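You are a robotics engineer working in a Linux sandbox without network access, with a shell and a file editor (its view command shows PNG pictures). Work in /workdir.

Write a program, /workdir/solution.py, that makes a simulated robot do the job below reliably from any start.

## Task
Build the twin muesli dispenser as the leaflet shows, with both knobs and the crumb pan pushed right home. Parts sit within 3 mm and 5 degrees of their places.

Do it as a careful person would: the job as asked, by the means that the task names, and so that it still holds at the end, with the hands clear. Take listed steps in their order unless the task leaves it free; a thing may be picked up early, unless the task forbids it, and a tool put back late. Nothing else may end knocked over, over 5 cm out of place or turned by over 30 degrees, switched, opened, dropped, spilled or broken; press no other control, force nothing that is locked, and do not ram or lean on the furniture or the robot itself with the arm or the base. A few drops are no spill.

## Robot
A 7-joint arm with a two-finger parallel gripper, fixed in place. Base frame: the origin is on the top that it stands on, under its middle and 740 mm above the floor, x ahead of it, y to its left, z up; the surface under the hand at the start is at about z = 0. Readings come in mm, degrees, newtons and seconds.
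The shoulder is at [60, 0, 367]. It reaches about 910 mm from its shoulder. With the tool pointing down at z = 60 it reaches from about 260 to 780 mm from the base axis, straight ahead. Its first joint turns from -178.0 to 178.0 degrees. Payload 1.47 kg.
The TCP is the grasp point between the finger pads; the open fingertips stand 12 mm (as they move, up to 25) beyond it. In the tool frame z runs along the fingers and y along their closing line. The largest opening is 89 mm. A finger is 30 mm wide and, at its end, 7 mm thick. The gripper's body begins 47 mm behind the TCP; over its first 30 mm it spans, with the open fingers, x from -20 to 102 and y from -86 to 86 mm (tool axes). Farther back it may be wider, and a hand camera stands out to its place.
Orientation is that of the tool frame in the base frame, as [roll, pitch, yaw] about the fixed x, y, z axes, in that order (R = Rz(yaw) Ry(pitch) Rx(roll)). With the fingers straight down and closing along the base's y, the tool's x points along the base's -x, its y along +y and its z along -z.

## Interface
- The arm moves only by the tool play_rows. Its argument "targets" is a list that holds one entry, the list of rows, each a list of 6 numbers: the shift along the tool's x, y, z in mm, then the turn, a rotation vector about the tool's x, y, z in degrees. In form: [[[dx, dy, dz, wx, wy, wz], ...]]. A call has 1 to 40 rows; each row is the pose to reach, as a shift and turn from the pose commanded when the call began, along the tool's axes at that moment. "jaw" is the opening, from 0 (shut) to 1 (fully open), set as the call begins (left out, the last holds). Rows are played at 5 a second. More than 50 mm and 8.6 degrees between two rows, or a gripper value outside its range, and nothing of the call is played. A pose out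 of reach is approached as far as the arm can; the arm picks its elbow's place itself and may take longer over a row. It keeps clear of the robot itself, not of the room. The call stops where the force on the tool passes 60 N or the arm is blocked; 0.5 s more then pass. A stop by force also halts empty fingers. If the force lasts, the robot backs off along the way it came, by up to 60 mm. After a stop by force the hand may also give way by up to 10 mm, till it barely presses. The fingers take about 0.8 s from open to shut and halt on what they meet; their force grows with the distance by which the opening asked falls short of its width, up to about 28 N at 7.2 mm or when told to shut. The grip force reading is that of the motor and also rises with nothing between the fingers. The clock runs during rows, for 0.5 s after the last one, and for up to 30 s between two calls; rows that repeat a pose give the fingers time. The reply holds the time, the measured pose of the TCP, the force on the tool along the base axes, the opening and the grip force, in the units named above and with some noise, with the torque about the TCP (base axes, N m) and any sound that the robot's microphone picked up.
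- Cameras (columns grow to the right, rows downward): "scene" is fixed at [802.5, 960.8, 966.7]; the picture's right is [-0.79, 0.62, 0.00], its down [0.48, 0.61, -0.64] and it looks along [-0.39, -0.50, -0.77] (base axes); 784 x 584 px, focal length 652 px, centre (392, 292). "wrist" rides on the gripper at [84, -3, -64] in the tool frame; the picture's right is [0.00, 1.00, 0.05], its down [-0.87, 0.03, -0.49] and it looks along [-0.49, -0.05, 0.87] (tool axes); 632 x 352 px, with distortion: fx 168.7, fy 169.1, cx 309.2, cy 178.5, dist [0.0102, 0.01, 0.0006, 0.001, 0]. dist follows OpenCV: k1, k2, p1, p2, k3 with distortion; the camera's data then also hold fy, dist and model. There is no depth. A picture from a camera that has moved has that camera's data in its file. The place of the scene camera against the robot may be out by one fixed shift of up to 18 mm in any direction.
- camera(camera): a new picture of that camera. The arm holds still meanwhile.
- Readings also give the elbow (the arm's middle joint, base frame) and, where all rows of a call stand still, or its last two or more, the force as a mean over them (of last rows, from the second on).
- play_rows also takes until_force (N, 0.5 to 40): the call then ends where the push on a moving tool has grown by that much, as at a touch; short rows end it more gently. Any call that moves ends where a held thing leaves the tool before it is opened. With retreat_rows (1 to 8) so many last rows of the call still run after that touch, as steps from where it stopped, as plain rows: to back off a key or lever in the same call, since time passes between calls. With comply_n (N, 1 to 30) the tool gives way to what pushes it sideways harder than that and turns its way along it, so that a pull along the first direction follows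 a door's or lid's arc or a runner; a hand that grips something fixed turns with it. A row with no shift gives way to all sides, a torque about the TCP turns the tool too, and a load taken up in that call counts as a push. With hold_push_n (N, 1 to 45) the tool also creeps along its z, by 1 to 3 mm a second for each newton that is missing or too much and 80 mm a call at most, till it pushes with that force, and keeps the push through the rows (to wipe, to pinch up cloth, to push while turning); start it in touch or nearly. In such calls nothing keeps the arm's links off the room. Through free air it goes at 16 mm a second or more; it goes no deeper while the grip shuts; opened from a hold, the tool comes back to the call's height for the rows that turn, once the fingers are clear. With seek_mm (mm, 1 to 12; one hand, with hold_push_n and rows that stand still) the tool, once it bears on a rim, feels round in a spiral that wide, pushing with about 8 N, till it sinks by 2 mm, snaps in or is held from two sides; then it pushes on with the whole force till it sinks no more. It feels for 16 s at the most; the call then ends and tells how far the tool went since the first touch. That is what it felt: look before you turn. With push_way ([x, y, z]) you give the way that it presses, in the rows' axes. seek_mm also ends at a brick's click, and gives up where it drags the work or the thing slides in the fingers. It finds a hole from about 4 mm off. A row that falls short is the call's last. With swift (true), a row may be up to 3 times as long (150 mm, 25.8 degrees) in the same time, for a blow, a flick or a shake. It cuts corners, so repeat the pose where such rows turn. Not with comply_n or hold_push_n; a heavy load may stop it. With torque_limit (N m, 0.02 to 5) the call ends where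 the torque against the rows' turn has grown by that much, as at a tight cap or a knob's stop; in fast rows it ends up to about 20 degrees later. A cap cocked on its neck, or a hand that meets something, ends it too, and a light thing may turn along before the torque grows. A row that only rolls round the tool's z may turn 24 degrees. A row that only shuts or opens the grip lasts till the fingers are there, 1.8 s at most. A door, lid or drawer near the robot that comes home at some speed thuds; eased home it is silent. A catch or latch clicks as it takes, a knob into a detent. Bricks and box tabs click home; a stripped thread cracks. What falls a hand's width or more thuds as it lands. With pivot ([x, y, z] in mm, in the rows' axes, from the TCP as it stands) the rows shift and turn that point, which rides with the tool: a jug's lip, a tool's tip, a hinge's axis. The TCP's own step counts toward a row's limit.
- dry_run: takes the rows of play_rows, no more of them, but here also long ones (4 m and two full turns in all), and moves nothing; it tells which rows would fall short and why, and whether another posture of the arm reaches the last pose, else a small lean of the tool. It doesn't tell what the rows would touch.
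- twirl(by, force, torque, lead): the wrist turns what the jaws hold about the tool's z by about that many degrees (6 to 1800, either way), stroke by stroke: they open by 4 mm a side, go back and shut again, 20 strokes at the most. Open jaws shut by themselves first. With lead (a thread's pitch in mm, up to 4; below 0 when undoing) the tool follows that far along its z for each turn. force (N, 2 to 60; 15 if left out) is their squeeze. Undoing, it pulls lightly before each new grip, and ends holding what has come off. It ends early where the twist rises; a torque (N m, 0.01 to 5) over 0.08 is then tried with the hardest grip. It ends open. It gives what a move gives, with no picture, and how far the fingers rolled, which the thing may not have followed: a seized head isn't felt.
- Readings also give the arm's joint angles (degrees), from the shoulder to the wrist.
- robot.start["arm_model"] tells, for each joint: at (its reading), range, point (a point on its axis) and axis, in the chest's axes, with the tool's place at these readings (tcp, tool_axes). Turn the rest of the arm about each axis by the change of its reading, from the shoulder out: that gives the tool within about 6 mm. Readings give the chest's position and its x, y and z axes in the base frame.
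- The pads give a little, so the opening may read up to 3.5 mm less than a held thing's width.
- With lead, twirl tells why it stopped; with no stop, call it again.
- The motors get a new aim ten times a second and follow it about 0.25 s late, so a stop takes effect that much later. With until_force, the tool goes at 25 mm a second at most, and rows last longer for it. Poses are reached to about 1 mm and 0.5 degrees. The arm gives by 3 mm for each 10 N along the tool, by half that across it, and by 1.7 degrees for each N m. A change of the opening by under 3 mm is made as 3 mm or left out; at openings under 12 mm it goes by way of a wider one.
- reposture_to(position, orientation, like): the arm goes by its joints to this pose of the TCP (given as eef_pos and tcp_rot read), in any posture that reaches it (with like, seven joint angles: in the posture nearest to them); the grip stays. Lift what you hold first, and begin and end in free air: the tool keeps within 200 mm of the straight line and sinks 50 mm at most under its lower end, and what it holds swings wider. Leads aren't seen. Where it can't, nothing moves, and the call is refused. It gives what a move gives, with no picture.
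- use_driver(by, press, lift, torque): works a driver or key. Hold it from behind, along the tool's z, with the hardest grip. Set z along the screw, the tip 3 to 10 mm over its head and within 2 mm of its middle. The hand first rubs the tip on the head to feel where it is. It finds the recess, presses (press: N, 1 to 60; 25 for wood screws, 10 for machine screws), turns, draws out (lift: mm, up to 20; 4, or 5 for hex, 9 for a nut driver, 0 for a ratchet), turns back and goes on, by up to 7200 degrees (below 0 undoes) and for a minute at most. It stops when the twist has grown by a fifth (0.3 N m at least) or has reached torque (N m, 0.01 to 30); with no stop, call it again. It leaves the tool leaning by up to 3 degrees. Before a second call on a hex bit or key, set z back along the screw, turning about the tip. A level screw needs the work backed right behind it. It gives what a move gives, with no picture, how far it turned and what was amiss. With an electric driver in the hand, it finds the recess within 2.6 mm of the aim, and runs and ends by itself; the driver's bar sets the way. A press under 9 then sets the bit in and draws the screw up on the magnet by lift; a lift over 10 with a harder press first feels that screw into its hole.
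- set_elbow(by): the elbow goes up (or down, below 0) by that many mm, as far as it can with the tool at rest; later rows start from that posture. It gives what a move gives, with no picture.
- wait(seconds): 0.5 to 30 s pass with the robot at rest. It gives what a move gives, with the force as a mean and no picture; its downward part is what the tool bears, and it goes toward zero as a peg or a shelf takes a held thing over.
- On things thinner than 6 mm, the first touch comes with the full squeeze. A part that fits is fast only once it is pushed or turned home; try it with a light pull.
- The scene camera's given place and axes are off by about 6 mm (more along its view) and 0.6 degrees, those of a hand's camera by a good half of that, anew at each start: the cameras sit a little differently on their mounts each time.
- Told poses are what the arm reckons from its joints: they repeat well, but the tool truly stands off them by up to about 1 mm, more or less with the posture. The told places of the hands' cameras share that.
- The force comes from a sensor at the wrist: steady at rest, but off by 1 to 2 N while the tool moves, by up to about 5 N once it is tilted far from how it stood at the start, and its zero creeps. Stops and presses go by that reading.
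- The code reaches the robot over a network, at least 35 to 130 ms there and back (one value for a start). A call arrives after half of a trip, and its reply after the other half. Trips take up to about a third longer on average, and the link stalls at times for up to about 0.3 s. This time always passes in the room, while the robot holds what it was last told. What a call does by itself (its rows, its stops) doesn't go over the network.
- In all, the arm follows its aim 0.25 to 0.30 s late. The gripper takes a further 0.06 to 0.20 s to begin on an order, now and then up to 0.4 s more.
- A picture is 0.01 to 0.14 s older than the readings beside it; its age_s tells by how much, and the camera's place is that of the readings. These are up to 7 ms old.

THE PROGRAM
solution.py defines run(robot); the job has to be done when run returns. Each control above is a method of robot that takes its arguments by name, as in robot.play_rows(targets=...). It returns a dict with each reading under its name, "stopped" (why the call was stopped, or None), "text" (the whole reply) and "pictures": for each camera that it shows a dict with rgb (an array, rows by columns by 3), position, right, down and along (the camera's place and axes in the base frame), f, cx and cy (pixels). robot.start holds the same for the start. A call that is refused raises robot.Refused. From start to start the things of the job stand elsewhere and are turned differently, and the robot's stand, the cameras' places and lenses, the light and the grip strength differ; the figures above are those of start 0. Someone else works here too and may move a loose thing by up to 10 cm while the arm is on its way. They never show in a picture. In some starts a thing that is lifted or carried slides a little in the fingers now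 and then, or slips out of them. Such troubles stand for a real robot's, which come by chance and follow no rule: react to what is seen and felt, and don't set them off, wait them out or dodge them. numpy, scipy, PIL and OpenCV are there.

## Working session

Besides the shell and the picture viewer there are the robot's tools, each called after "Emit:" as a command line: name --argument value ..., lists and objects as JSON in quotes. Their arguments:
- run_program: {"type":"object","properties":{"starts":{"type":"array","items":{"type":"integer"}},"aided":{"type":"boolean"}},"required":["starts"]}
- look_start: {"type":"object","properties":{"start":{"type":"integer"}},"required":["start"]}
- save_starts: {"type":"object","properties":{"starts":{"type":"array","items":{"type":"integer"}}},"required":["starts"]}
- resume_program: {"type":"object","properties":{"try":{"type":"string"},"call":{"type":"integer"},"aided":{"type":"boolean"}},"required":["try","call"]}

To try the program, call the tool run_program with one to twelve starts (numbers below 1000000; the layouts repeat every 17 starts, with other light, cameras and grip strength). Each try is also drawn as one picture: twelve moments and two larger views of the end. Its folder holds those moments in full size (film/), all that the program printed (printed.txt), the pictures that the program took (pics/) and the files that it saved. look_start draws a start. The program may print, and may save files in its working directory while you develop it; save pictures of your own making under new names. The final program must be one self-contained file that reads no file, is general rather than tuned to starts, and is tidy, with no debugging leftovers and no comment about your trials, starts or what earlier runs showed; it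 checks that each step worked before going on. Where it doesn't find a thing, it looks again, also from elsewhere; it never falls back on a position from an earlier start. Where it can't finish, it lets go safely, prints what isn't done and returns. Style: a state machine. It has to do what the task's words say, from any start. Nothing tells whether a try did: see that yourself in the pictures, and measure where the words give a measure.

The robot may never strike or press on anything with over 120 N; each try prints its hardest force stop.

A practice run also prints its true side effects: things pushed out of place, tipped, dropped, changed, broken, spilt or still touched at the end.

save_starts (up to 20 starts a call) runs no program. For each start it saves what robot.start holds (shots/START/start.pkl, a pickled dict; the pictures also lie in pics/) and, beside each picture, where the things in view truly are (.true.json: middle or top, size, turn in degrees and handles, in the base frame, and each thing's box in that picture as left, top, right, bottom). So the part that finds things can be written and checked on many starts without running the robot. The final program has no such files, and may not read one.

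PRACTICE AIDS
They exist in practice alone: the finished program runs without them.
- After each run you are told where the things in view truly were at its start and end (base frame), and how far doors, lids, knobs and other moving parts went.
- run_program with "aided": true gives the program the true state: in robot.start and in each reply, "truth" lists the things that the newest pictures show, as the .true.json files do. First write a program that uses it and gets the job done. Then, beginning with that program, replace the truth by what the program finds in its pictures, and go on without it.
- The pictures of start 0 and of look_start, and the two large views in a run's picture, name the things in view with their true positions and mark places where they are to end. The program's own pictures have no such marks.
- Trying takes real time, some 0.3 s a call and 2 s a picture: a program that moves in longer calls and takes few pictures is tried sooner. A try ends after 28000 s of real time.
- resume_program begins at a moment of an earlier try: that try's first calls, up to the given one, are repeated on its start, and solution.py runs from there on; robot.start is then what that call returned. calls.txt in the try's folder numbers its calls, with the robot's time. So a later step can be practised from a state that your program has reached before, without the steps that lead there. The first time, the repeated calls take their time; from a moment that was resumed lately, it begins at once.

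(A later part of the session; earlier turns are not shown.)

```bash
cd /workdir; ls; cat /tmp/p0.txt /tmp/p1.txt | tail -80; wc -l src/*.py
```

```text
a.txt
b.txt
base.py
both.sh
build.py
crop.py
dev.py
ed.py
f_more.py
f_parts.py
f_stand.py
m14.pkl
mont.py
pics
rp.py
runs
shapefit.py
shots
solution.py
src
start0
t.py
t_creep.py
t_find.py
t_held.py
t_hist.py
t_plan.py
t_slide.py
t_sv.py
tr.py
truemounts.pkl
v
x_aid.py
x_log.py
x_stop.py
x_survey.py
x_t.py
0: PARK lid 25(w22 L30,30;1,1 j5 -5) [11] chut 38(w56 L30,30;20,3 j5 -25) [33] whee 42(w56 L15,15;7,16 j5 25) [22] t 57
1: PARK lid 53(w22 L45,45;7,4 j5 52) [13] knob 37(w32 L21,21;4,8 j5 10) [11] t 183
2: chut 39(w3 L15,15;13,3 j5 -21) [12] t 43
3: chut 41(w56 L30,30;21,5 j5 -24) [23] PARK whee 74(w56 L21,15;29,2 j5 -30) [21] t 90
4: PARK lid 25(w22 L30,30;0,2 j5 -1) [11] PARK whee 87(w56 L21,15;34,2 j5 24) [12] PARK knob 32(w32 L15,15;19,1 j5 11) [12] knob 53(w32 L0,0;5,17 j5 -10) [22] hopp 58(w3 L60,30;7,2 j5 -7) [22] t 107
5: whee 32(w56 L15,15;3,26 j5 -13) [11] t 43
6: chut 52(w3 L15,15;25,3 j5 163) [22] t 55
7: chut 30(w46 L15,15;17,6 j5 -36) [12] knob 34(w32 L0,0;18,16 j5 0) [11] t 33
8: PARK lid 50(w22 L45,45;5,4 j5 64) [13] PARK whee 49(w56 L15,0;9,0 j5 -0) [12] PARK hopp 56(w49 L15,0;3,1 j5 2) [12] hopp 59(w3 L60,30;8,2 j5 -34) [33] t 79
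13: PARK hopp 21(w39 L0,0;0,1 j5 -0) [11] chut 49(w3 L15,15;23,3 j5 38) [23] whee 44(w56 L15,15;7,17 j5 41) [22] hopp 51(w3 L45,45;5,2 j5 -43) [22] t 47
16: PARK lid 27(w22 L30,30;2,2 j5 1) [11] chut 40(w56 L30,30;14,3 j5 -16) [12] whee 81(w56 L15,15;59,18 j5 169) [22] t 38
9: whee 54(w56 L15,15;28,15 j5 -157) [22] knob 33(w32 L0,0;19,15 j5 -0) [11] lid 54(w22 L45,45;7,6 j5 18) [12] t 155
10: chut 42(w46 L15,15;16,12 j5 5) [33] whee 64(w56 L15,15;4,49 j5 20) [21] knob 37(w32 L15,15;8,15 j5 24) [11] t 95
11: chut 52(w3 L15,15;25,3 j5 165) [12] whee 44(w56 L0,0;29,15 j5 -0) [11] knob 32(w32 L0,0;14,17 j5 -0) [11] t 49
12: chut 57(w3 L15,15;30,3 j5 -163) [12] t 136
14: whee 40(w56 L15,15;4,16 j5 10) [12] PARK lid 0(w22 L0,0;0,0 j5 -0) [11] PARK hopp 1(w3 L0,0;0,0 j5 0) [11] knob 52(w31 L0,0;3,11 j5 -0) [11] t 177
15: whee 41(w56 L15,15;6,15 j5 17) [22] t 30
   20 src/00_head.py
  185 src/10_geometry.py
  183 src/20_parts.py
  136 src/25_robot.py
  203 src/30_vision.py
  142 src/35_find.py
  278 src/37_world.py
   93 src/40_arm.py
  349 src/50_plan.py
  418 src/60_job.py
 2007 total
```

```bash
cd /workdir; cat src/60_job.py
```

```text
# --------------------------------------------------------------------------
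# The job
# --------------------------------------------------------------------------

State = enum.Enum("State", "SURVEY SEARCH CHOOSE APPROACH GRASP CARRY INSERT RELEASE PUSH CHECK "
                           "INSPECT RECOVER FINISH DONE")

TOUCH = 2.2  # newtons that tell of a touch
DRAG = 1.2  # a level push of so many newtons may already slide the stand
GIVE = 0.15  # mm by which the arm gives sideways to each newton
PATIENCE = 7  # troubles with one step before the job is given up


class Job:
    """The state machine.  Each state is a method that returns the next state."""

    def __init__(self, robot):
        self.arm = Arm(robot)
        self.world = World(self.arm.mounts)
        self.strategy = Strategy(self.arm, self.world)
        self.plan = self.part = None
        self.step = None  # None while a part is only moved to a better place
        self.hold = None  # the tool's pose on the part, while it is held
        self.felt = {}  # by step: how far short of the expected place its part came to a stop
        self.views = []  # the pictures since anything was last moved
        self.way_back = []  # poses that lead back to free air, the nearest last
        self.troubles = Counter()  # by the number of parts that were seated
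        self.fumbles = self.sweeps = 0  # troubles with the present grip; sweeps of the table
        self.inspected = False

    def run(self):
        state = State.SURVEY
        while state is not State.DONE:
            try:
                state = getattr(self, state.name.lower())()
            except (Stuck, self.arm.robot.Refused) as trouble:
                print(f"{state.name}: {trouble}")
                self.troubles[len(self.world.seated)] += 1
                hopeless = max(self.troubles.values()) > PATIENCE + 3
                state = State.FINISH if hopeless else State.RECOVER

    # ---- what the states share

    @property
    def steps_left(self):
        return [step for step in STEPS if step.label not in self.world.seated]

    @property
    def goal(self):
        goals = self.world.goals(self.step) if self.step else [self.plan.goal]
        return min(goals, key=lambda goal: apart(goal, self.plan.goal)[1])

    @property
    def legs(self):
        return self.world.legs(self.step) if self.step else self.plan.put.legs

    @property
    def gripping(self):
        return max(1.2, self.plan.width - 5) < self.arm.gap < self.plan.width + 3.5

    def look(self, *cameras):
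        """New pictures, which also tell anew how a held part sits in the hand."""
        if self.hold is None:
            return [self.arm.look(camera) for camera in cameras]
        if not self.gripping:
            raise Stuck(f"the {self.part.name} has slipped")
        self.part.pose = self.arm.pose @ inverse(self.hold)
        views = [self.arm.look(camera) for camera in cameras]
        self.world.follow_held(self.part, views)
        self.hold = inverse(self.part.pose) @ self.arm.pose
        return views

    def look_down(self, spot, facing, height=HIGH):
        """A picture from above a spot, or from as near to that as the arm gets."""
        chain = self.arm.chain
        bearing, radius = chain.bearing(spot), np.clip(length((spot - chain.shoulder)[:2]), 290, 660)
        for nearer, side in itertools.product((0, 60), (0, -15, 15)):
            pose = chain.around(bearing, radius - nearer, height) @ turn(z=facing + side - bearing) @ DOWN
            for joints in chain.postures(pose)[:1]:
                if self.route(joints):
                    self.travel(pose, joints)
                    return self.look("wrist")
        return []

    def look_closely(self, thing):
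        """Pictures of a thing from two sides."""
        views = []
        for pose, joints in self.strategy.planner().lookouts(thing, 2, self.arm.joints):
            if self.route(joints):
                self.travel(pose, joints)
                views += self.look("wrist")
        return views + self.look("scene")

    def sweep(self):
        """Pictures of the whole table from both cameras, from other places each time."""
        world, views = self.world, []
        stagger = (0, 70, -70)[self.sweeps % 3]
        height = max(HIGH, *(thing.world(thing.body.corners)[:, 2].max() + 80 for thing in world.built))
        self.sweeps += 1
        self.arm.open_to(WIDEST)
        for facing, spots in ((90, [(-380, -20), (-200, -20), (0, -20), (200, -20)]),
                              (-90, [(100, 130), (400, -60), (200, -130), (-20, -130), (-230, -130), (-430, -80)])):
            for x, y in spots:
                spot = world.stand.world((x + stagger, y - abs(stagger) / 2, 0))
                views += self.look_down(spot, heading(world.stand.pose) + facing, height)
                views += self.look("scene") if abs(x) >= 400 else []
        return views

    def route(self, joints):
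        """The stops on the way to a posture, round everything that is known."""
        arm, held, load = self.arm, None, np.zeros((0, 3))
        if not self.world.stand:
            return [joints]
        if self.hold is not None:
            held = self.part
            load = held.at(inverse(self.hold)).world(thinned(held.shape.skin, 300))
        return self.strategy.planner(held).route(arm.joints, joints, arm.gap, load)

    def travel(self, pose, joints):
        """Goes to a pose in free air."""
        route = self.route(joints)
        if not route:
            raise Stuck("there is no clear way")
        self.way_back = []
        for stop in route[:-1]:
            self.arm.swing(stop)
        self.arm.swing(joints, pose)

    def creep(self, end, way, free):
        """Feels along `way` to a little past the place `end`, giving way sideways.

        `free` is the force reading without any touch.  Returns how far short of
        `end` the tool was stopped, or None if nothing stopped it.
        """
        arm, rubs, drags = self.arm, 0, 0
        guided = (end - arm.pose[:3, 3]) @ way - 20
        while True:
            push, short = arm.force - free, (end - arm.pose[:3, 3]) @ way
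            against, sideways = -push @ way, push - way * (push @ way)
            sideways *= GIVE * (length(sideways) > 0.8)
            rubs = rubs + 1 if against > TOUCH else 0
            drags = drags + 1 if against > DRAG and abs(way[2]) < 0.5 else 0
            entering = sideways.any() and short > 3
            if rubs > (2 if entering else 0) or drags > (5 if entering else 2):
                return short
            if short < -5:
                return None
            stride = 0 if rubs else 1 if against > 1 else np.clip(short - 1.5, 1.2, 8 if short < guided else 2.2)
            arm.move_by(sideways + stride * way)

    def sits(self, part, step, views):
        """Whether the pictures show the part right in its seat."""
        score = self.world.follow_seated(part, step, views)
        distance, angle = misfit(part, self.world.seat(step))
        part.score = score
        return score > World.FAINT and distance < 3.5 and angle < 5

    # ---- the states

    def survey(self):
        """Finds the stand, and from it how the hand's camera really sits."""
        arm, world, chain = self.arm, self.world, self.arm.chain
        arm.move_by(max(0, HIGH + 20 - arm.pose[2, 3]) * UP, jaw=1.0)
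        scene = arm.look("scene")
        centre = scene.eye - scene.told[:3, 2] * scene.eye[2] / scene.told[2, 2]
        radius, views = length((centre - chain.shoulder)[:2]) + 20, []
        for side in (-15, 10, 40, -45, 70, -75):
            spot = chain.around(chain.bearing(centre) + side, radius, 0)
            views += self.look_down(spot[:3, 3], heading(spot))
            if len(views) > 1 and world.find_stand(views, spot[:3, 3]):
                break
        else:
            return State.FINISH
        spot = world.stand.world((-30, -40, 0))
        for side in (-110, 0, 110):
            views += self.look_down(spot, chain.bearing(spot) + side, world.table + 240)
        self.views = views + self.sweep()
        world.calibrate_wrist([view for view in self.views if view.camera == "wrist"])
        return State.SEARCH

    def search(self):
        """Finds whatever is missing, with a closer look where the pictures leave a doubt."""
        world = self.world
        views, self.views = self.views or self.sweep(), []
        for thing in world.find_missing(views):
            if thing.score < World.SURE:
                world.confirm(thing, self.look_closely(thing))
        world.footprints += [thing.world(thing.body.corners) for thing in world.things]
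        missing = [name for name in world.missing() if SHAPES[name].grips]
        if missing and self.troubles[len(world.seated)] < 3:
            raise Stuck(f"not found: {', '.join(missing)}")
        return State.CHOOSE

    def choose(self):
        """Picks the next part, its grip and its way."""
        if not self.steps_left:
            return State.FINISH if self.inspected else State.INSPECT
        self.plan, self.step = self.strategy.next_move(self.steps_left)
        if not self.plan:
            return State.FINISH
        self.part, self.fumbles = self.plan.part, 0
        return State.APPROACH

    def approach(self):
        """Brings the open fingers around the part, looking at it again on the way."""
        arm, world, part, pick = self.arm, self.world, self.part, self.plan.pick

        def contact(views):
            if world.follow(part, views) < World.FAINT and len(views) > 1:
                world.things.remove(part)
                raise Stuck(f"the {part.name} is gone")
            pose = part.pose @ self.plan.take
            if max(apart(pose, pick.contact)) > 6:
                raise Stuck(f"the {part.name} is not where it was")
            return pose

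        self.strategy.shunned.append(pick.contact)
        self.travel(*pick.empty)
        arm.open_to(pick.opening)
        views = self.look("wrist", "scene")
        if world.follow_others(part, views):
            raise Stuck("something has been moved")
        contact(views)
        self.way_back = [pick.empty[0]]
        arm.move(shift(*pick.back) @ pick.contact)
        close = shift(*0.7 * pick.back) @ contact(self.look("wrist"))
        self.way_back.append(arm.aim)
        arm.move(close, 10)
        arm.settle(close)
        arm.move_by(-0.7 * pick.back, 4, until_force=5)
        contact(self.look("wrist"))
        return State.GRASP

    def grasp(self):
        """Shuts the fingers and lifts the part clear."""
        arm, plan = self.arm, self.plan
        arm.open_to(0)
        if not self.gripping:
            arm.open_to(plan.pick.opening)
            raise Stuck(f"the fingers did not close on the {self.part.name}")
        # The pads centre and square the part, but leave it as it is in their own plane.
        off = inverse(self.part.pose @ plan.take) @ arm.pose
        self.hold = plan.hold @ shift(*off[:3, 3] * (1, 0, 1)) @ turn(y=turn_vector(off)[1])
        self.part.views, self.way_back = [], [plan.pick.loaded[0]]
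        for leg in plan.pick.legs:
            arm.move_by(leg, 6)
        arm.move(plan.pick.loaded[0], 20)
        return State.CARRY

    def carry(self):
        """Takes the part to just outside its seat."""
        arm, put, world = self.arm, self.plan.put, self.world
        self.travel(*put.loaded)
        views = self.look("wrist", "scene")
        if self.step:
            world.follow_stand(views)
        if max(apart(self.goal @ self.hold, put.contact)) > 9:
            raise Stuck("the stand or the part has shifted")
        self.way_back = [put.loaded[0]]
        for offset in np.cumsum(self.legs, 0)[::-1]:
            arm.move(shift(*offset) @ self.goal @ self.hold, 15)
            self.way_back.append(arm.aim)
        views = [views[0], self.look("wrist", "scene")[0]]
        if self.step:
            world.follow_stand(views)
            if self.step.into in world.seated:
                refit(world.seated[self.step.into], views, world.things, (0.6, 0.6, 0, 0, 0, 0.6), (4, 3, 2, 1.5))
        return State.INSERT

    def insert(self):
        """Feels the part into its seat.  Where it meets the rim, tries a little to each side."""
        arm, step, leg, target = self.arm, self.step, self.legs[0], self.goal @ self.hold
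        way, level = -unit(leg), abs(leg[2]) < 0.1
        if level:
            target = shift(z=np.clip(self.felt.get(step.into, 0), -2, 2)) @ target
        arm.settle(shift(*leg + 3 * way) @ target)
        free, across = arm.force, self.world.stand.pose[:3, 0]
        for x, y in ((0, 1), (0, -1), (1, 0), (-1, 0), (1, 1), (-1, -1), (1, -1), (-1, 1), (0, 0)):
            short = self.creep(target[:3, 3], way, free)
            if not self.gripping or (short is None and not level):
                break
            if short is None or short < (np.clip(0.23 * length(leg), 5, 8) if step else 10):
                if step and short is not None:
                    self.felt[step.label] = short
                arm.move_by(-0.5 * way)
                return State.RELEASE
            arm.move_by(-4 * way)
            arm.settle(shift(*1.5 * (x * across + y * np.cross(way, across)) - (short + 3) * way) @ target)
        raise Stuck(f"the {self.part.name} does not go in")

    def release(self):
        """Opens the fingers and draws them away."""
        arm, put, step = self.arm, self.plan.put, self.step
        self.part.pose, self.hold = arm.pose @ inverse(self.hold), None
        arm.open_to(put.opening)
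        self.way_back = [put.empty[0]]
        arm.move_by(put.back, 10)
        self.views = self.look("wrist")
        arm.move(put.empty[0])
        if step and step.part in PUSH_POINTS and (step.short or self.felt.get(step.label, 0) > 1.5):
            return State.PUSH
        return State.CHECK

    def push(self):
        """Pushes the pan or a knob home with the shut fingertips."""
        arm, part, world = self.arm, self.part, self.world
        world.follow_stand(self.views)
        way = world.stand.pose[:3, 1]
        home = part.at(world.seat(self.step)).world(PUSH_POINTS[part.name])
        stroke = max(1, (home - part.world(PUSH_POINTS[part.name])) @ way) * way
        push = self.strategy.planner(part).push(home - stroke, stroke)
        if not push:
            return State.CHECK
        arm.open_to(0)
        self.travel(*push.empty)
        self.way_back = [push.empty[0]]
        arm.move(shift(*push.back) @ push.contact, 15)
        self.way_back.append(arm.aim)
        self.creep(push.contact[:3, 3] + stroke, way, arm.force)
        arm.move(self.way_back.pop(), 10)
        self.views = self.look("wrist")
        arm.move(push.empty[0])
        return State.CHECK

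    def check(self):
        """Makes sure that the part sits right; if it does not, it counts as loose again."""
        world, part, step = self.world, self.part, self.step
        self.views += self.look("wrist", "scene")
        if not step:
            part.pose = self.plan.goal
            world.follow(part, self.views)
            self.troubles[len(world.seated)] += 0.5
            return State.RECOVER
        world.follow_stand(self.views)
        if self.sits(part, step, self.views) or self.sits(part, step, self.views + self.look_closely(part)):
            part.pose, world.seated[step.label] = world.seat(step), part
            return State.CHOOSE
        return self.mend()

    def mend(self):
        """The state that sees to a part that does not sit right."""
        world, part = self.world, self.part
        print(f"the {self.step.label} does not sit right")
        self.troubles[len(world.seated)] += 1
        off = (part.middle - part.at(world.seat(self.step)).middle) @ world.stand.pose[:3, :3]
        if part.name in PUSH_POINTS and length(off[::2]) < 4 and self.troubles[len(world.seated)] < 4:
            return State.PUSH
        if part.score < World.FAINT:
            world.things.remove(part)
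        return State.RECOVER

    def inspect(self):
        """Looks the finished dispenser over once more."""
        world, self.inspected, self.views = self.world, True, []
        self.arm.open_to(WIDEST)
        for x in (-110, 110):
            self.views += self.look_down(world.stand.world((x, -130, 0)), heading(world.stand.pose) - 90, 260)
            self.views += self.look("scene")
        world.follow_stand(self.views)
        for step in STEPS:
            part = world.seated[step.label]
            if not self.sits(part.at(part.pose), step, self.views):
                print(f"the {step.label} may have shifted")
        return State.FINISH

    def recover(self):
        """Backs out into free air, and decides how to go on."""
        arm, world = self.arm, self.world
        weary = self.troubles[len(world.seated)] > PATIENCE
        self.views = []
        if self.hold is not None:
            arm.open_to(0)
            if not self.gripping:
                if self.way_back and self.step and apart(arm.pose, self.plan.put.contact)[0] < 60:
                    return State.RELEASE
                self.hold = None
                world.things.remove(self.part)
        while self.way_back:
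            arm.move(self.way_back.pop(), 10)
        if self.hold is not None:
            return self.carry_on(weary)
        if weary:
            return State.FINISH
        if not world.scene_known:
            return State.SURVEY
        return State.SEARCH if any(SHAPES[name].grips for name in world.missing()) else State.CHOOSE

    def carry_on(self, weary):
        """Plans anew where the held part goes: to its seat, or else back to where it was."""
        plan, planner = self.plan, self.strategy.planner(self.part)
        self.fumbles += 1
        put = planner.visit(self.part.at(self.goal), self.hold, plan.width, self.legs)
        if not put or weary or self.fumbles > 2:
            plan, self.step = plan._replace(goal=plan.pick.contact @ inverse(plan.take)), None
            put = planner.visit(self.part.at(plan.goal), self.hold, plan.width, plan.pick.legs) or plan.pick
        self.plan = plan._replace(put=put)
        return State.CARRY

    def finish(self):
        """Sets down what is still held, takes the hand clear, and tells how far the job got."""
        arm = self.arm
        if self.hold is not None:
            with contextlib.suppress(Stuck):
                arm.move_by((self.world.table - arm.pose[2, 3]) * UP, 5, until_force=4)
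            with contextlib.suppress(Stuck):
                arm.open_to(self.plan.pick.opening)
                arm.move_by(-STAND_OFF * arm.pose[:3, 2], 10)
        with contextlib.suppress(Stuck):
            arm.move_by(60 * UP, 5, until_force=8)
        if self.steps_left:
            print("Not fitted:", ", ".join(step.label for step in self.steps_left))
        else:
            print("The dispenser is built.")
        return State.DONE


def run(robot):
    Job(robot).run()
```

```bash
cd /workdir; cat src/37_world.py src/40_arm.py src/35_find.py
```

```text
class World:
    """What is known about the table and everything on it."""

    # In the order in which they are sought: the plainest first.
    STOCK = {"chute": 2, "wheel": 2, "lid": 2, "leaflet": 1, "pan": 1, "rest": 2, "holder": 2,
             "hopper": 2, "knob": 2, "muesli tag": 1, "granola tag": 1}
    SMALL = "tag", "knob"
    SURE, LIKELY, FAINT = 0.5, 0.36, 0.27  # levels of `match`

    def __init__(self, mounts):
        self.mounts, self.stand, self.things = mounts, None, []
        self.seated = {}  # the fitted parts, by the labels of their steps
        self.footprints = []  # points that are known to be on the table
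        self.scene_known = False  # whether the scene camera's mount has been fitted

    @property
    def table(self):
        return self.stand.pose[2, 3]

    @property
    def built(self):
        return [self.stand, *self.seated.values()]

    def named(self, *names):
        return [thing for thing in self.things if thing.name in names]

    def others(self, thing):
        return [other for other in self.things if other is not thing]

    def loose(self, name):
        return [thing for thing in self.named(name) if thing not in self.seated.values()]

    def seat(self, step):
        """Where a step's part belongs, going by the part that takes it."""
        for host in STEPS:
            if host.label == step.into and host.label in self.seated:
                return self.seated[host.label].frame(inverse(host.seat) @ step.seat)
        return self.stand.frame(step.seat)

    def goals(self, step):
        """The poses in which the hand may leave a step's part."""
        return [self.seat(step) @ shift(y=-step.short) @ twin for twin in SHAPES[step.part].twins]

    def legs(self, step):
        """The legs of a step in the base frame; without a step, those for setting a part aside."""
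        return np.array(step.legs if step else [(0, 0, 25)]) @ self.stand.pose[:3, :3].T * self.stand.size

    def free_spots(self, part):
        """Places where the part would be well on the table."""
        spots = grid(self.stand.pose, 600, 300, 20)
        sides = ConvexHull(np.vstack(self.footprints)[:, :2]).equations
        return spots[(spots[:, :2] @ sides[:, :2].T + sides[:, 2]).max(1) < -0.7 * part.body.radius]

    def missing(self):
        return [name for name, count in self.STOCK.items() if len(self.named(name)) < count]

    def find_stand(self, views, near):
        turns, spots = [turn(z=angle) for angle in range(0, 360, 3)], grid(shift(*near), 250, 250, 7)
        stands = [guess for size in (0.94, 0.98, 1.02, 1.06)
                  for guess in guesses(Thing("stand", SAME, size), turns, spots, views, [], 2)]
        for stand in stands:
            refit(stand, views, [], (8, 8, 6, 0, 0, 3, 0.03), (5, 4, 3, 2, 1.5))
        stands = [stand for stand in stands if match(stand, views, []) > self.LIKELY]
        if stands:
            self.stand = max(stands, key=lambda stand: match(stand, views, []))
            self.things = [self.stand]
        return bool(stands)

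    def calibrate_wrist(self, views):
        """Fits the stand and the wrist camera's mount to views taken with the hand wide open."""
        fingers, pairs, scores = Shape(finger_solids(round(WIDEST)), 4), [], 0
        offsets = np.vstack([grid(shift(z=z), 8, 8, 1) for z in range(-16, 17)])
        for view in views:
            hand = Thing("fingers", view.robot_parts[0].pose, body=fingers.body)
            hand.shape = fingers
            pairs.append((hand, view))
            scores += rough_match(hand, hand.pose[None], -offsets @ view.told[:3, :3].T, view)
        mount = self.mounts["wrist"] @ shift(*offsets[scores.argmax()])
        stand, pose, size = self.stand, self.stand.pose, self.stand.size

        def apply(values):
            self.mounts["wrist"] = mount @ nudge(values)
            stand.pose, stand.size = pose @ nudge(values[6:]), size + values[12]

        apply(np.zeros(13))
        refit(stand, views, [], (8, 8, 8, 0, 0, 2, 0.03), (6, 5, 4, 3))
        pose, size = stand.pose, stand.size
        fit_edges(pairs + [(stand, view) for view in views], self.things, apply,
                  (2, 2, 3, 0.4, 0.4, 0.4, 5, 5, 5, 0, 0, 2, 0.03), (3, 3, 2.5, 2, 2, 1.5, 1.2))

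    def calibrate_scene(self, views):
        """Fits the scene camera's mount to the things that the wrist camera has placed."""
        def score(mount):
            self.mounts["scene"] = mount
            return sum(rough_match(thing, thing.pose[None], np.zeros((1, 3)), views[-1]).sum()
                       for thing in self.things)

        start = max((shift(*spot) for spot in grid(SAME, 42, 42, 6)), key=score)

        def apply(values):
            self.mounts["scene"] = start @ nudge(values)

        fit_edges(list(itertools.product(self.things, views)), self.things, apply,
                  (15, 15, 20, 0.8, 0.8, 0.8), (6, 5, 4, 3, 2, 2, 1.5))
        self.scene_known = True

    def areas(self, name, spots):
        """These spots of the table; for a small thing also the top of each rest among them."""
        tops = []
        for rest in self.named("rest") if name.endswith(self.SMALL) else []:
            under = (np.abs(rest.local(spots)[:, :2]) < (60, 44)).all(1)
            if under.any():
                spots = spots[~under]
                tops.append(grid(rest.frame(shift(z=6)), 66, 51, 3))
        return [spots, *tops]

    def sightings(self, model, rest, spots, views, others, count):
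        """Things like the model, lying in one way, where the views suggest them."""
        turns = resting_turns(model, rest, 440 / (model.body.radius + 10))
        tries = [guess for area in self.areas(model.name, spots)
                 for guess in guesses(model, turns, area, views, others, count)]
        if len(model.shape.twins) == 1:
            tries += [model.at(guess.pose @ HALF_TURN) for guess in tries[:4]]
        if model.name == "hopper" and rest is model.shape.rests[0]:
            tries += [model.at(holder.frame(shift(z=9))) for holder in self.named("holder")
                      if holder.pose[2, 2] > 0 and length(spots - holder.middle).min() < 20]
        shown = [(guess, best_views(guess, views, others, 6)) for guess in tries]
        return [self.settled(guess, best, others) for guess, best in shown if len(best) > min(2, len(views) / 4)]

    def settled(self, thing, views, others):
        """The thing, fitted to the views and scored by them."""
        refit(thing, views, others, (5, 5, 0.5, 0, 0, 5), (3.5, 2.5, 2, 1.5))
        thing.views, thing.score = views, match(thing, views, others)
        if thing.name.endswith(self.SMALL) and thing.foot < self.table + 3:
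            thing.score *= 0.85  # the wide table offers many chance likenesses
        return thing

    def sift(self, found, others, count):
        """The best of the sightings that can all be true."""
        def distinct(things):
            chosen = []
            for thing in sorted(things, key=lambda thing: -thing.score):
                if not any(self.clash(thing, other) for other in [*others, *chosen]):
                    chosen.append(thing)
            return chosen

        best = distinct(found)[:count + 2]
        nearby = [self.settled(thing.at(shift(*turn(z=angle)[:3, 0] * 4) @ thing.pose), thing.views, others)
                  for thing in best for angle in range(0, 360, 72)]
        self.log = distinct(best + nearby)  # DEV
        return distinct(best + nearby)[:count]

    def find(self, name, views, spots, others, count):
        """Up to so many things of one kind that the views show at these spots."""
        model, found = Thing(name, SAME, self.stand.size), []
        views = [view.without(others) for view in views]
        for rest in model.shape.rests:
            found = self.sift(found + self.sightings(model, rest, spots, views, others, 4 + 3 * count), others, count)
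            if sum(thing.score > self.SURE for thing in found) == count:
                break
        return [thing for thing in found if thing.score > self.FAINT]

    def find_missing(self, views):
        """Adds the missing things that the views show, and returns them."""
        known, spots = len(self.things), grid(self.stand.pose @ shift(y=30), 650, 320, 5)
        for name in self.missing():
            usable = [view for view in views if view.camera == "wrist" or self.scene_known]
            if name == "leaflet":
                self.calibrate_scene([view for view in views if view.camera == "scene"])
                self.find_leaflet(views)
            else:
                self.things += self.find(name, usable, spots, self.things, self.STOCK[name] - len(self.named(name)))
        return self.things[known:]

    def confirm(self, thing, views):
        """Keeps a doubtful thing only if closer views show it, and as they show it."""
        self.things.remove(thing)
        found = self.find(thing.name, views + thing.views, self.near(thing, 24, 3), self.things, 1)
        self.things += [thing for thing in found if thing.score > self.LIKELY]

    def near(self, thing, reach, step):
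        """Spots of the table around a thing."""
        return grid(shift(*thing.middle[:2], self.table), reach, reach, step)

    @staticmethod
    def clash(thing, other):
        """Whether two things cannot both be where they seem to be."""
        if (thing.shape.hue == "wood") != (other.shape.hue == "wood"):
            return False
        return (length(thing.middle - other.middle) < 20
                or max(overlap(thing, other), overlap(other, thing)) > 5)

    def find_leaflet(self, views):
        turns = [turn(z=heading(self.stand.pose) + angle) for angle in np.arange(-6, 7, 1.5)]
        spots = grid(self.stand.pose @ shift(y=250), 600, 200, 7)
        boards = [guess for size in (0.92, 0.95, 0.98, 1.01, 1.04, 1.07)
                  for guess in guesses(Thing("leaflet", SAME, size), turns, spots, views, [], 1)]
        for board in boards:
            refit(board, views, self.things, (8, 8, 0, 0, 0, 2, 0.03), (5, 4, 3, 2, 1.5))
        scores = [match(board, views, self.things) for board in boards]
        self.log = sorted(zip(scores, boards), key=lambda e: -e[0])  # DEV
        if max(scores, default=0) > self.LIKELY:
            self.things.append(boards[np.argmax(scores)])

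    def follow(self, thing, views):
        """Finds a loose thing anew, at its place or where it was moved to.  Tells how well it shows."""
        others = self.others(thing)
        thing.views = views + best_views(thing, thing.views, others, 3)
        refit(thing, thing.views, others, (3, 3, 0, 0, 0, 3), (4, 3, 2, 1.5))
        thing.score = match(thing, views, others, by_colour=False)
        if thing.score < self.SURE:
            self.relocate(thing, views)
        return thing.score

    def relocate(self, thing, views):
        """Moves a thing to a place nearby if the views show it much better there."""
        for moved in self.find(thing.name, views, self.near(thing, 112, 4), self.others(thing), 1):
            if (moved.score > max(thing.score + 0.1, self.LIKELY)
                    and (thing.score < self.LIKELY or self.clash(moved, thing))):
                thing.pose, thing.views, thing.score = nearest_twin(moved, thing.pose), moved.views, moved.score

    def follow_others(self, part, views):
        """Finds the other loose things that have been moved.  Tells whether there are any."""
        moved = False
        for thing in self.things:
            if thing is not part and thing not in self.built and thing.name != "leaflet":
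                points, others, pose = thing.world(thing.shape.core), self.others(thing), thing.pose
                showing = [view for view in views if view.sees(points, others).mean() * view.detail(thing.middle) > 0.35]
                thing.score = max((match(thing, [view], others, by_colour=False) for view in showing), default=1)
                if thing.score < self.FAINT:
                    self.relocate(thing, views)
                    moved |= thing.pose is not pose
        return moved

    def follow_held(self, part, views):
        """Finds out whether the part has slid or swung between the pads.  Tells how well it shows."""
        tool, others = views[0].robot_parts[0].pose, self.others(part)
        pads = tool @ shift(z=15) @ turn(y=np.degrees(np.arctan2(-tool[2, 0], -tool[2, 2])))
        spreads, found = (0.1, 0.05, 2, 0.1, 1.5, 3 if part.name == "lid" else 0.1), []
        for slide, swing in itertools.product((0, 5, 10), (0, -7, 7)):
            guess = part.at(pads @ shift(z=slide) @ turn(y=swing) @ inverse(pads) @ part.pose)
            refit(guess, views, others, spreads, (4, 3, 2, 1.5), pads)
            found.append((match(guess, views, others, by_colour=False) - 0.005 * sum(mismatch(guess, part.pose)), guess))
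        score, best = max(found, key=lambda entry: entry[0])
        self.seen = best.pose  # DEV
        if score > max(self.LIKELY, match(part, views, others, by_colour=False)) and max(mismatch(best, part.pose)) > 1.3:
            part.pose = best.pose
        return score

    def follow_stand(self, views):
        """Finds the stand anew, with all that is fitted to it: it slides easily."""
        others, stand = self.others(self.stand), self.stand.at(self.stand.pose)
        refit(stand, views, others, (3, 3, 0, 0, 0, 1.5), (7, 5, 3, 2, 1.5))
        score = match(stand, views, others)
        if score < self.SURE:
            others = [thing for thing in self.things if thing not in self.built]
            turns = [turn(z=heading(stand.pose) + angle) for angle in range(-40, 41, 2)]
            for guess in guesses(stand, turns, self.near(stand, 112, 4), views, [], 4):
                refit(guess, views, others, (3, 3, 0, 0, 0, 1.5), (7, 5, 3, 2, 1.5))
                if match(guess, views, others) > score + 0.08:
                    stand, score = guess, match(guess, views, others)
        if score > self.LIKELY:
            slide = stand.pose @ inverse(self.stand.pose)
            for thing in self.built:
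                thing.pose = slide @ thing.pose
        return score

    def follow_seated(self, part, step, views):
        """Finds how a part sits at or near its seat.  Tells how well it shows."""
        seat, way, others, found = self.seat(step), unit(self.legs(step)[-1]), self.others(part), []
        pivot = shift(*part.at(seat).middle - seat[:3, 3]) @ seat
        for out, tilt in ((0, 0), (5, 0), (11, 0), (20, 0), (6, -15), (6, 15)):
            guess = part.at(shift(*way * out) @ pivot @ turn(y=tilt) @ inverse(pivot) @ seat)
            refit(guess, views, others, (2, 2, 2, 2, 2, 2), (4, 3, 2, 1.5))
            found.append((match(guess, views, others, by_colour=False) - 0.004 * sum(misfit(guess, seat)), guess))
        score, best = max(found, key=lambda entry: entry[0])
        part.pose, part.views = best.pose, views
        return score
# --------------------------------------------------------------------------
# Moving the arm
# --------------------------------------------------------------------------

class Stuck(Exception):
    """A move that cannot be made, or was cut short."""


def pose_of(reply):
    pose = shift(*reply["eef_pos"])
    pose[:3, :3] = Rotation.from_euler("xyz", reply["tcp_rot"], degrees=True).as_matrix()
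    return pose


class Arm:
    """The robot's controls.  `pose` is where the tool is, `aim` where it was told to be."""

    def __init__(self, robot):
        self.robot = robot
        self.take(robot.start, pose_of(robot.start))
        self.chain = Chain(robot.start)
        lens = carry(inverse(self.pose), robot.start["pictures"]["wrist"]["position"])
        self.lens = tuple(lens.round())
        self.mounts = {"wrist": np.eye(4), "scene": np.eye(4)}

    def take(self, reply, aim):
        """Keeps a call's readings, and raises Stuck if it did not get to its aim."""
        self.pose, self.joints = pose_of(reply), np.array(reply["joint angles"], float)
        self.gap, self.force = reply["finger_gap"], np.array(reply["force"], float)
        self.aim = aim
        if reply["stopped"] or max(apart(aim, self.pose)) > 8:
            self.aim = self.pose
            raise Stuck(reply["stopped"] or "the arm fell short")

    def rows(self, poses):
        steps = [inverse(self.aim) @ pose for pose in poses]
        return [[step[:3, 3].tolist() + turn_vector(step).tolist() for step in steps]]

    def trace(self, poses, **options):
        """Goes through the poses, one a row."""
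        poses = poses + poses[-1:]
        for first in range(0, len(poses), 40):
            batch = poses[first:first + 40]
            self.take(self.robot.play_rows(targets=self.rows(batch), **options), batch[-1])

    def move(self, target, step=30.0, **options):
        """Goes straight to the target, `step` mm a row."""
        self.trace(between(self.aim, target, step), **options)

    def move_by(self, offset, step=30.0, **options):
        self.move(shift(*offset) @ self.aim, step, **options)

    def settle(self, target):
        """Goes the last bit to the target, making up for the play in the joints."""
        for _ in range(3):
            if max(apart(target, self.pose)) > 0.35:
                self.move(target @ inverse(self.pose) @ self.aim, 6)

    def swing(self, joints, pose=None):
        """Goes by the joints to a posture, in legs that are short enough to be foreseen."""
        pose = self.chain.place(joints)[0] if pose is None else pose
        stops, last = [(joints, pose)], self.joints
        while stops:
            joints, pose = stops[-1]
            stride = np.abs((joints - last) / (55, 55, 55, 55, 60, 60, 130)).max()
            if stride < 1:
                angles = Rotation.from_matrix(pose[:3, :3]).as_euler("xyz", degrees=True)
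                try:
                    self.take(self.robot.reposture_to(position=pose[:3, 3].tolist(),
                                                      orientation=angles.tolist(), like=joints.tolist()), pose)
                    last = stops.pop()[0]
                    continue
                except self.robot.Refused:
                    if stride < 0.15:
                        self.move(pose)
                        last = stops.pop()[0]
                        continue
            halfway = (joints + last) / 2
            stops.append((halfway, self.chain.place(halfway)[0]))

    def open_to(self, gap):
        """Sets the opening and waits for the fingers."""
        self.trace([self.aim] * 5, jaw=float(np.clip(gap / WIDEST, 0, 1)))

    def look(self, camera):
        """A new picture, with the parts of the robot that may be in its way."""
        parts = [Thing("hand", self.pose, body=hand_body(round(self.gap))), PEDESTAL]
        limbs = [rod(self.chain.shoulder * (1, 1, 0.4), self.chain.shoulder, 65)]
        if camera == "scene":
            parts[0].body = hand_body(round(self.gap), self.lens)
            limbs += [rod(*limb) for limb in self.chain.limbs(self.joints)]
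        parts.append(Thing("arm", SAME, body=Body(limbs)))
        return View(self.robot.camera(camera=camera)["pictures"][camera], camera, self.mounts, parts)
# --------------------------------------------------------------------------
# Finding things
# --------------------------------------------------------------------------

def nudge(values):
    return shift(*values[:3]) @ turn(*values[3:6])


def thinned(items, count):
    return items[np.linspace(0, len(items) - 1, min(count, len(items))).astype(int)]


def grid(frame, half_x, half_y, step):
    """Points that cover a rectangle around the origin of a frame."""
    x, y = np.meshgrid(np.arange(-half_x, half_x + 1, step), np.arange(-half_y, half_y + 1, step))
    return carry(frame, np.column_stack([x.ravel(), y.ravel(), np.zeros(x.size)]))


def best_views(thing, views, others, count):
    """The views that show the thing best, each from another place."""
    points, chosen = thing.world(thinned(thing.shape.skin, 30)), []
    others = [other for other in others if other is not thing]
    worth = [view.sees(points, others).mean() ** 2 * view.detail(thing.middle) for view in views]
    for k in np.argsort(worth)[::-1]:
        if worth[k] > 0.05 and all(length(views[k].eye - view.eye) > 10 for view in chosen):
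            chosen.append(views[k])
    return chosen[:count]


def refit(thing, views, others, spreads, reaches, axes=SAME):
    """Fits a thing's pose.  `spreads` are along and about `axes`, then for its size."""
    pose, size, pivot = thing.pose, thing.size, shift(*thing.middle - axes[:3, 3]) @ axes

    def apply(values):
        thing.pose = pivot @ nudge(values) @ inverse(pivot) @ pose
        thing.size = size + values[6:].sum()

    fit_edges([(thing, view) for view in views], others, apply, spreads, reaches)


def match(thing, views, others, by_colour=True):
    """How well the pictures bear a thing out, from 0 to 1.  Its silhouette counts most."""
    edges, weights, colours = [[0]], [[8]], []
    for view in views:
        index, pixels, normals = view.edge_points(thing, others)
        if len(index):
            points = thing.shape.outline.points[index]
            edges.append(view.edge_strength(pixels, normals))
            weights.append(np.where(thing.body.hides(points, 2 * points - thing.local(view.eye)), 0.35, 1))
        if thing.shape.hue and by_colour:
            points = thing.world(thing.shape.core)
            points = points[view.sees(points, [other for other in others if other is not thing])]
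            colours.append(sample(view.hue(thing.shape.hue), view.project(points)[0]).sum() / (len(points) + 5))
    # Glare washes colours out, so the best views decide.
    colour = ramp(np.mean(sorted(colours)[-3:]), -0.05, 0.28) if colours else 1
    return np.average(np.concatenate(edges), weights=np.concatenate(weights)) * colour


def rough_match(thing, turns, spots, view):
    """A quick measure of fit in one view, for the thing in each turn at each spot."""
    outline, matrix = thing.shape.outline, view.matrix
    eyes = ((view.eye - spots - turns[:, None, :3, 3]) @ turns[:, :3, :3]).reshape(-1, 3) / thing.size
    cameras = np.repeat((matrix @ turns)[:, None], len(spots), 1).astype(np.float32)
    cameras[..., 3] += spots @ matrix[:, :3].T
    cameras = cameras.reshape(-1, 3, 4)
    aspects, scores = np.rint(unit(eyes) * 2.4) @ (49, 7, 1), np.zeros(len(eyes))
    for aspect in np.unique(aspects):
        alike = np.flatnonzero(aspects == aspect)
        eye = eyes[alike].mean(0)
        index = np.flatnonzero(outline.showing(eye))
        if not thing.shape.clear:
            index = index[~thing.body.hides(outline.points[index], eye)]
        index = thinned(index, 56)
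        points = np.vstack([outline.points[index].T * thing.size, np.ones(len(index))]).astype(np.float32)
        ways = outline.ways[index].T.astype(np.float32)
        for batch in np.array_split(alike, len(alike) // 1000 + 1):
            rows = cameras[batch].swapaxes(0, 1)
            (u, v, depth), (du, dv, deeper) = rows @ points, rows[..., :3] @ ways
            u, v = (u, v) / np.maximum(depth, 1)
            scores[batch] = view.near_lines.take(view.cells(u, v, du - u * deeper, dv - v * deeper)).mean(1)
    return scores.reshape(len(turns), len(spots)) / 127


def guesses(thing, turns, spots, views, others, count):
    """The likeliest poses of a thing among these turns and spots, as things."""
    turns = np.array(turns)
    middles = spots + thing.at(turns[0]).middle
    worth = np.array([view.sees(middles, others) * view.detail(middles) for view in views])
    used = (worth > 0) & (worth >= np.sort(worth, 0)[-4:][0])
    colour = np.ones(len(spots))
    if thing.shape.hue:
        colours = [(seen > 0) * view.hue_near(thing.shape.hue, middles)
                   for view, seen in zip(views, worth)]
        colour = np.sort(colours, 0)[-4:].mean(0)
        used &= colour > 0.2
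    scores = np.zeros((len(turns), len(spots)))
    for view, use in zip(views, used):
        scores[:, use] += rough_match(thing, turns, spots[use], view)
    scores *= ramp(colour, -0.3, 0.4) / (used.sum(0) + 0.5)
    found = []
    while len(found) < count and scores.max(initial=0) > 0.05:
        way, spot = np.unravel_index(scores.argmax(), scores.shape)
        found.append(thing.at(shift(*spots[spot]) @ turns[way]))
        scores[np.ix_([apart(other, turns[way])[1] < 25 for other in turns],
                      length(spots - spots[spot]) < 8 + thing.body.radius / 5)] = 0
    return found


def resting_turns(thing, rest, step):
    """The thing lying in one way, turned about the upright in steps of so many degrees."""
    rest = thing.at(SAME).frame(rest)
    repeats = any(apart(HALF_TURN @ rest, rest @ twin)[1] < 1 for twin in thing.shape.twins)
    span = 180 if repeats else 360
    count = round(span / step)
    return [turn(z=span * k / count) @ rest for k in range(count)]


def nearest_twin(thing, pose):
    """Of the poses in which the thing looks as it does, the one that is turned most like this one."""
    return min((thing.pose @ twin for twin in thing.shape.twins), key=lambda twin: apart(twin, pose)[1])


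def mismatch(thing, pose):
    """Distance and angle by which the thing is off a pose."""
    return length(thing.middle - thing.at(pose).middle), apart(nearest_twin(thing, pose), pose)[1]


def misfit(part, seat):
    """The same for a part in its seat, where wheels and knobs are free to spin."""
    distance, angle = mismatch(part, seat)
    if part.name in ("wheel", "knob"):
        angle = np.degrees(np.arccos(min(1, abs(part.pose[:3, 1] @ seat[:3, 1]))))
    return distance, angle


def overlap(thing, other):
    """How deep one thing reaches into the other's bounds."""
    if length(thing.middle - other.middle) > thing.body.radius * thing.size + other.body.radius * other.size:
        return 0
    planes = other.body.wrapping
    points = other.local(thing.world(thinned(thing.shape.skin, 300)))
    return -(points @ planes[:, :3].T + planes[:, 3]).max(1).min()
```

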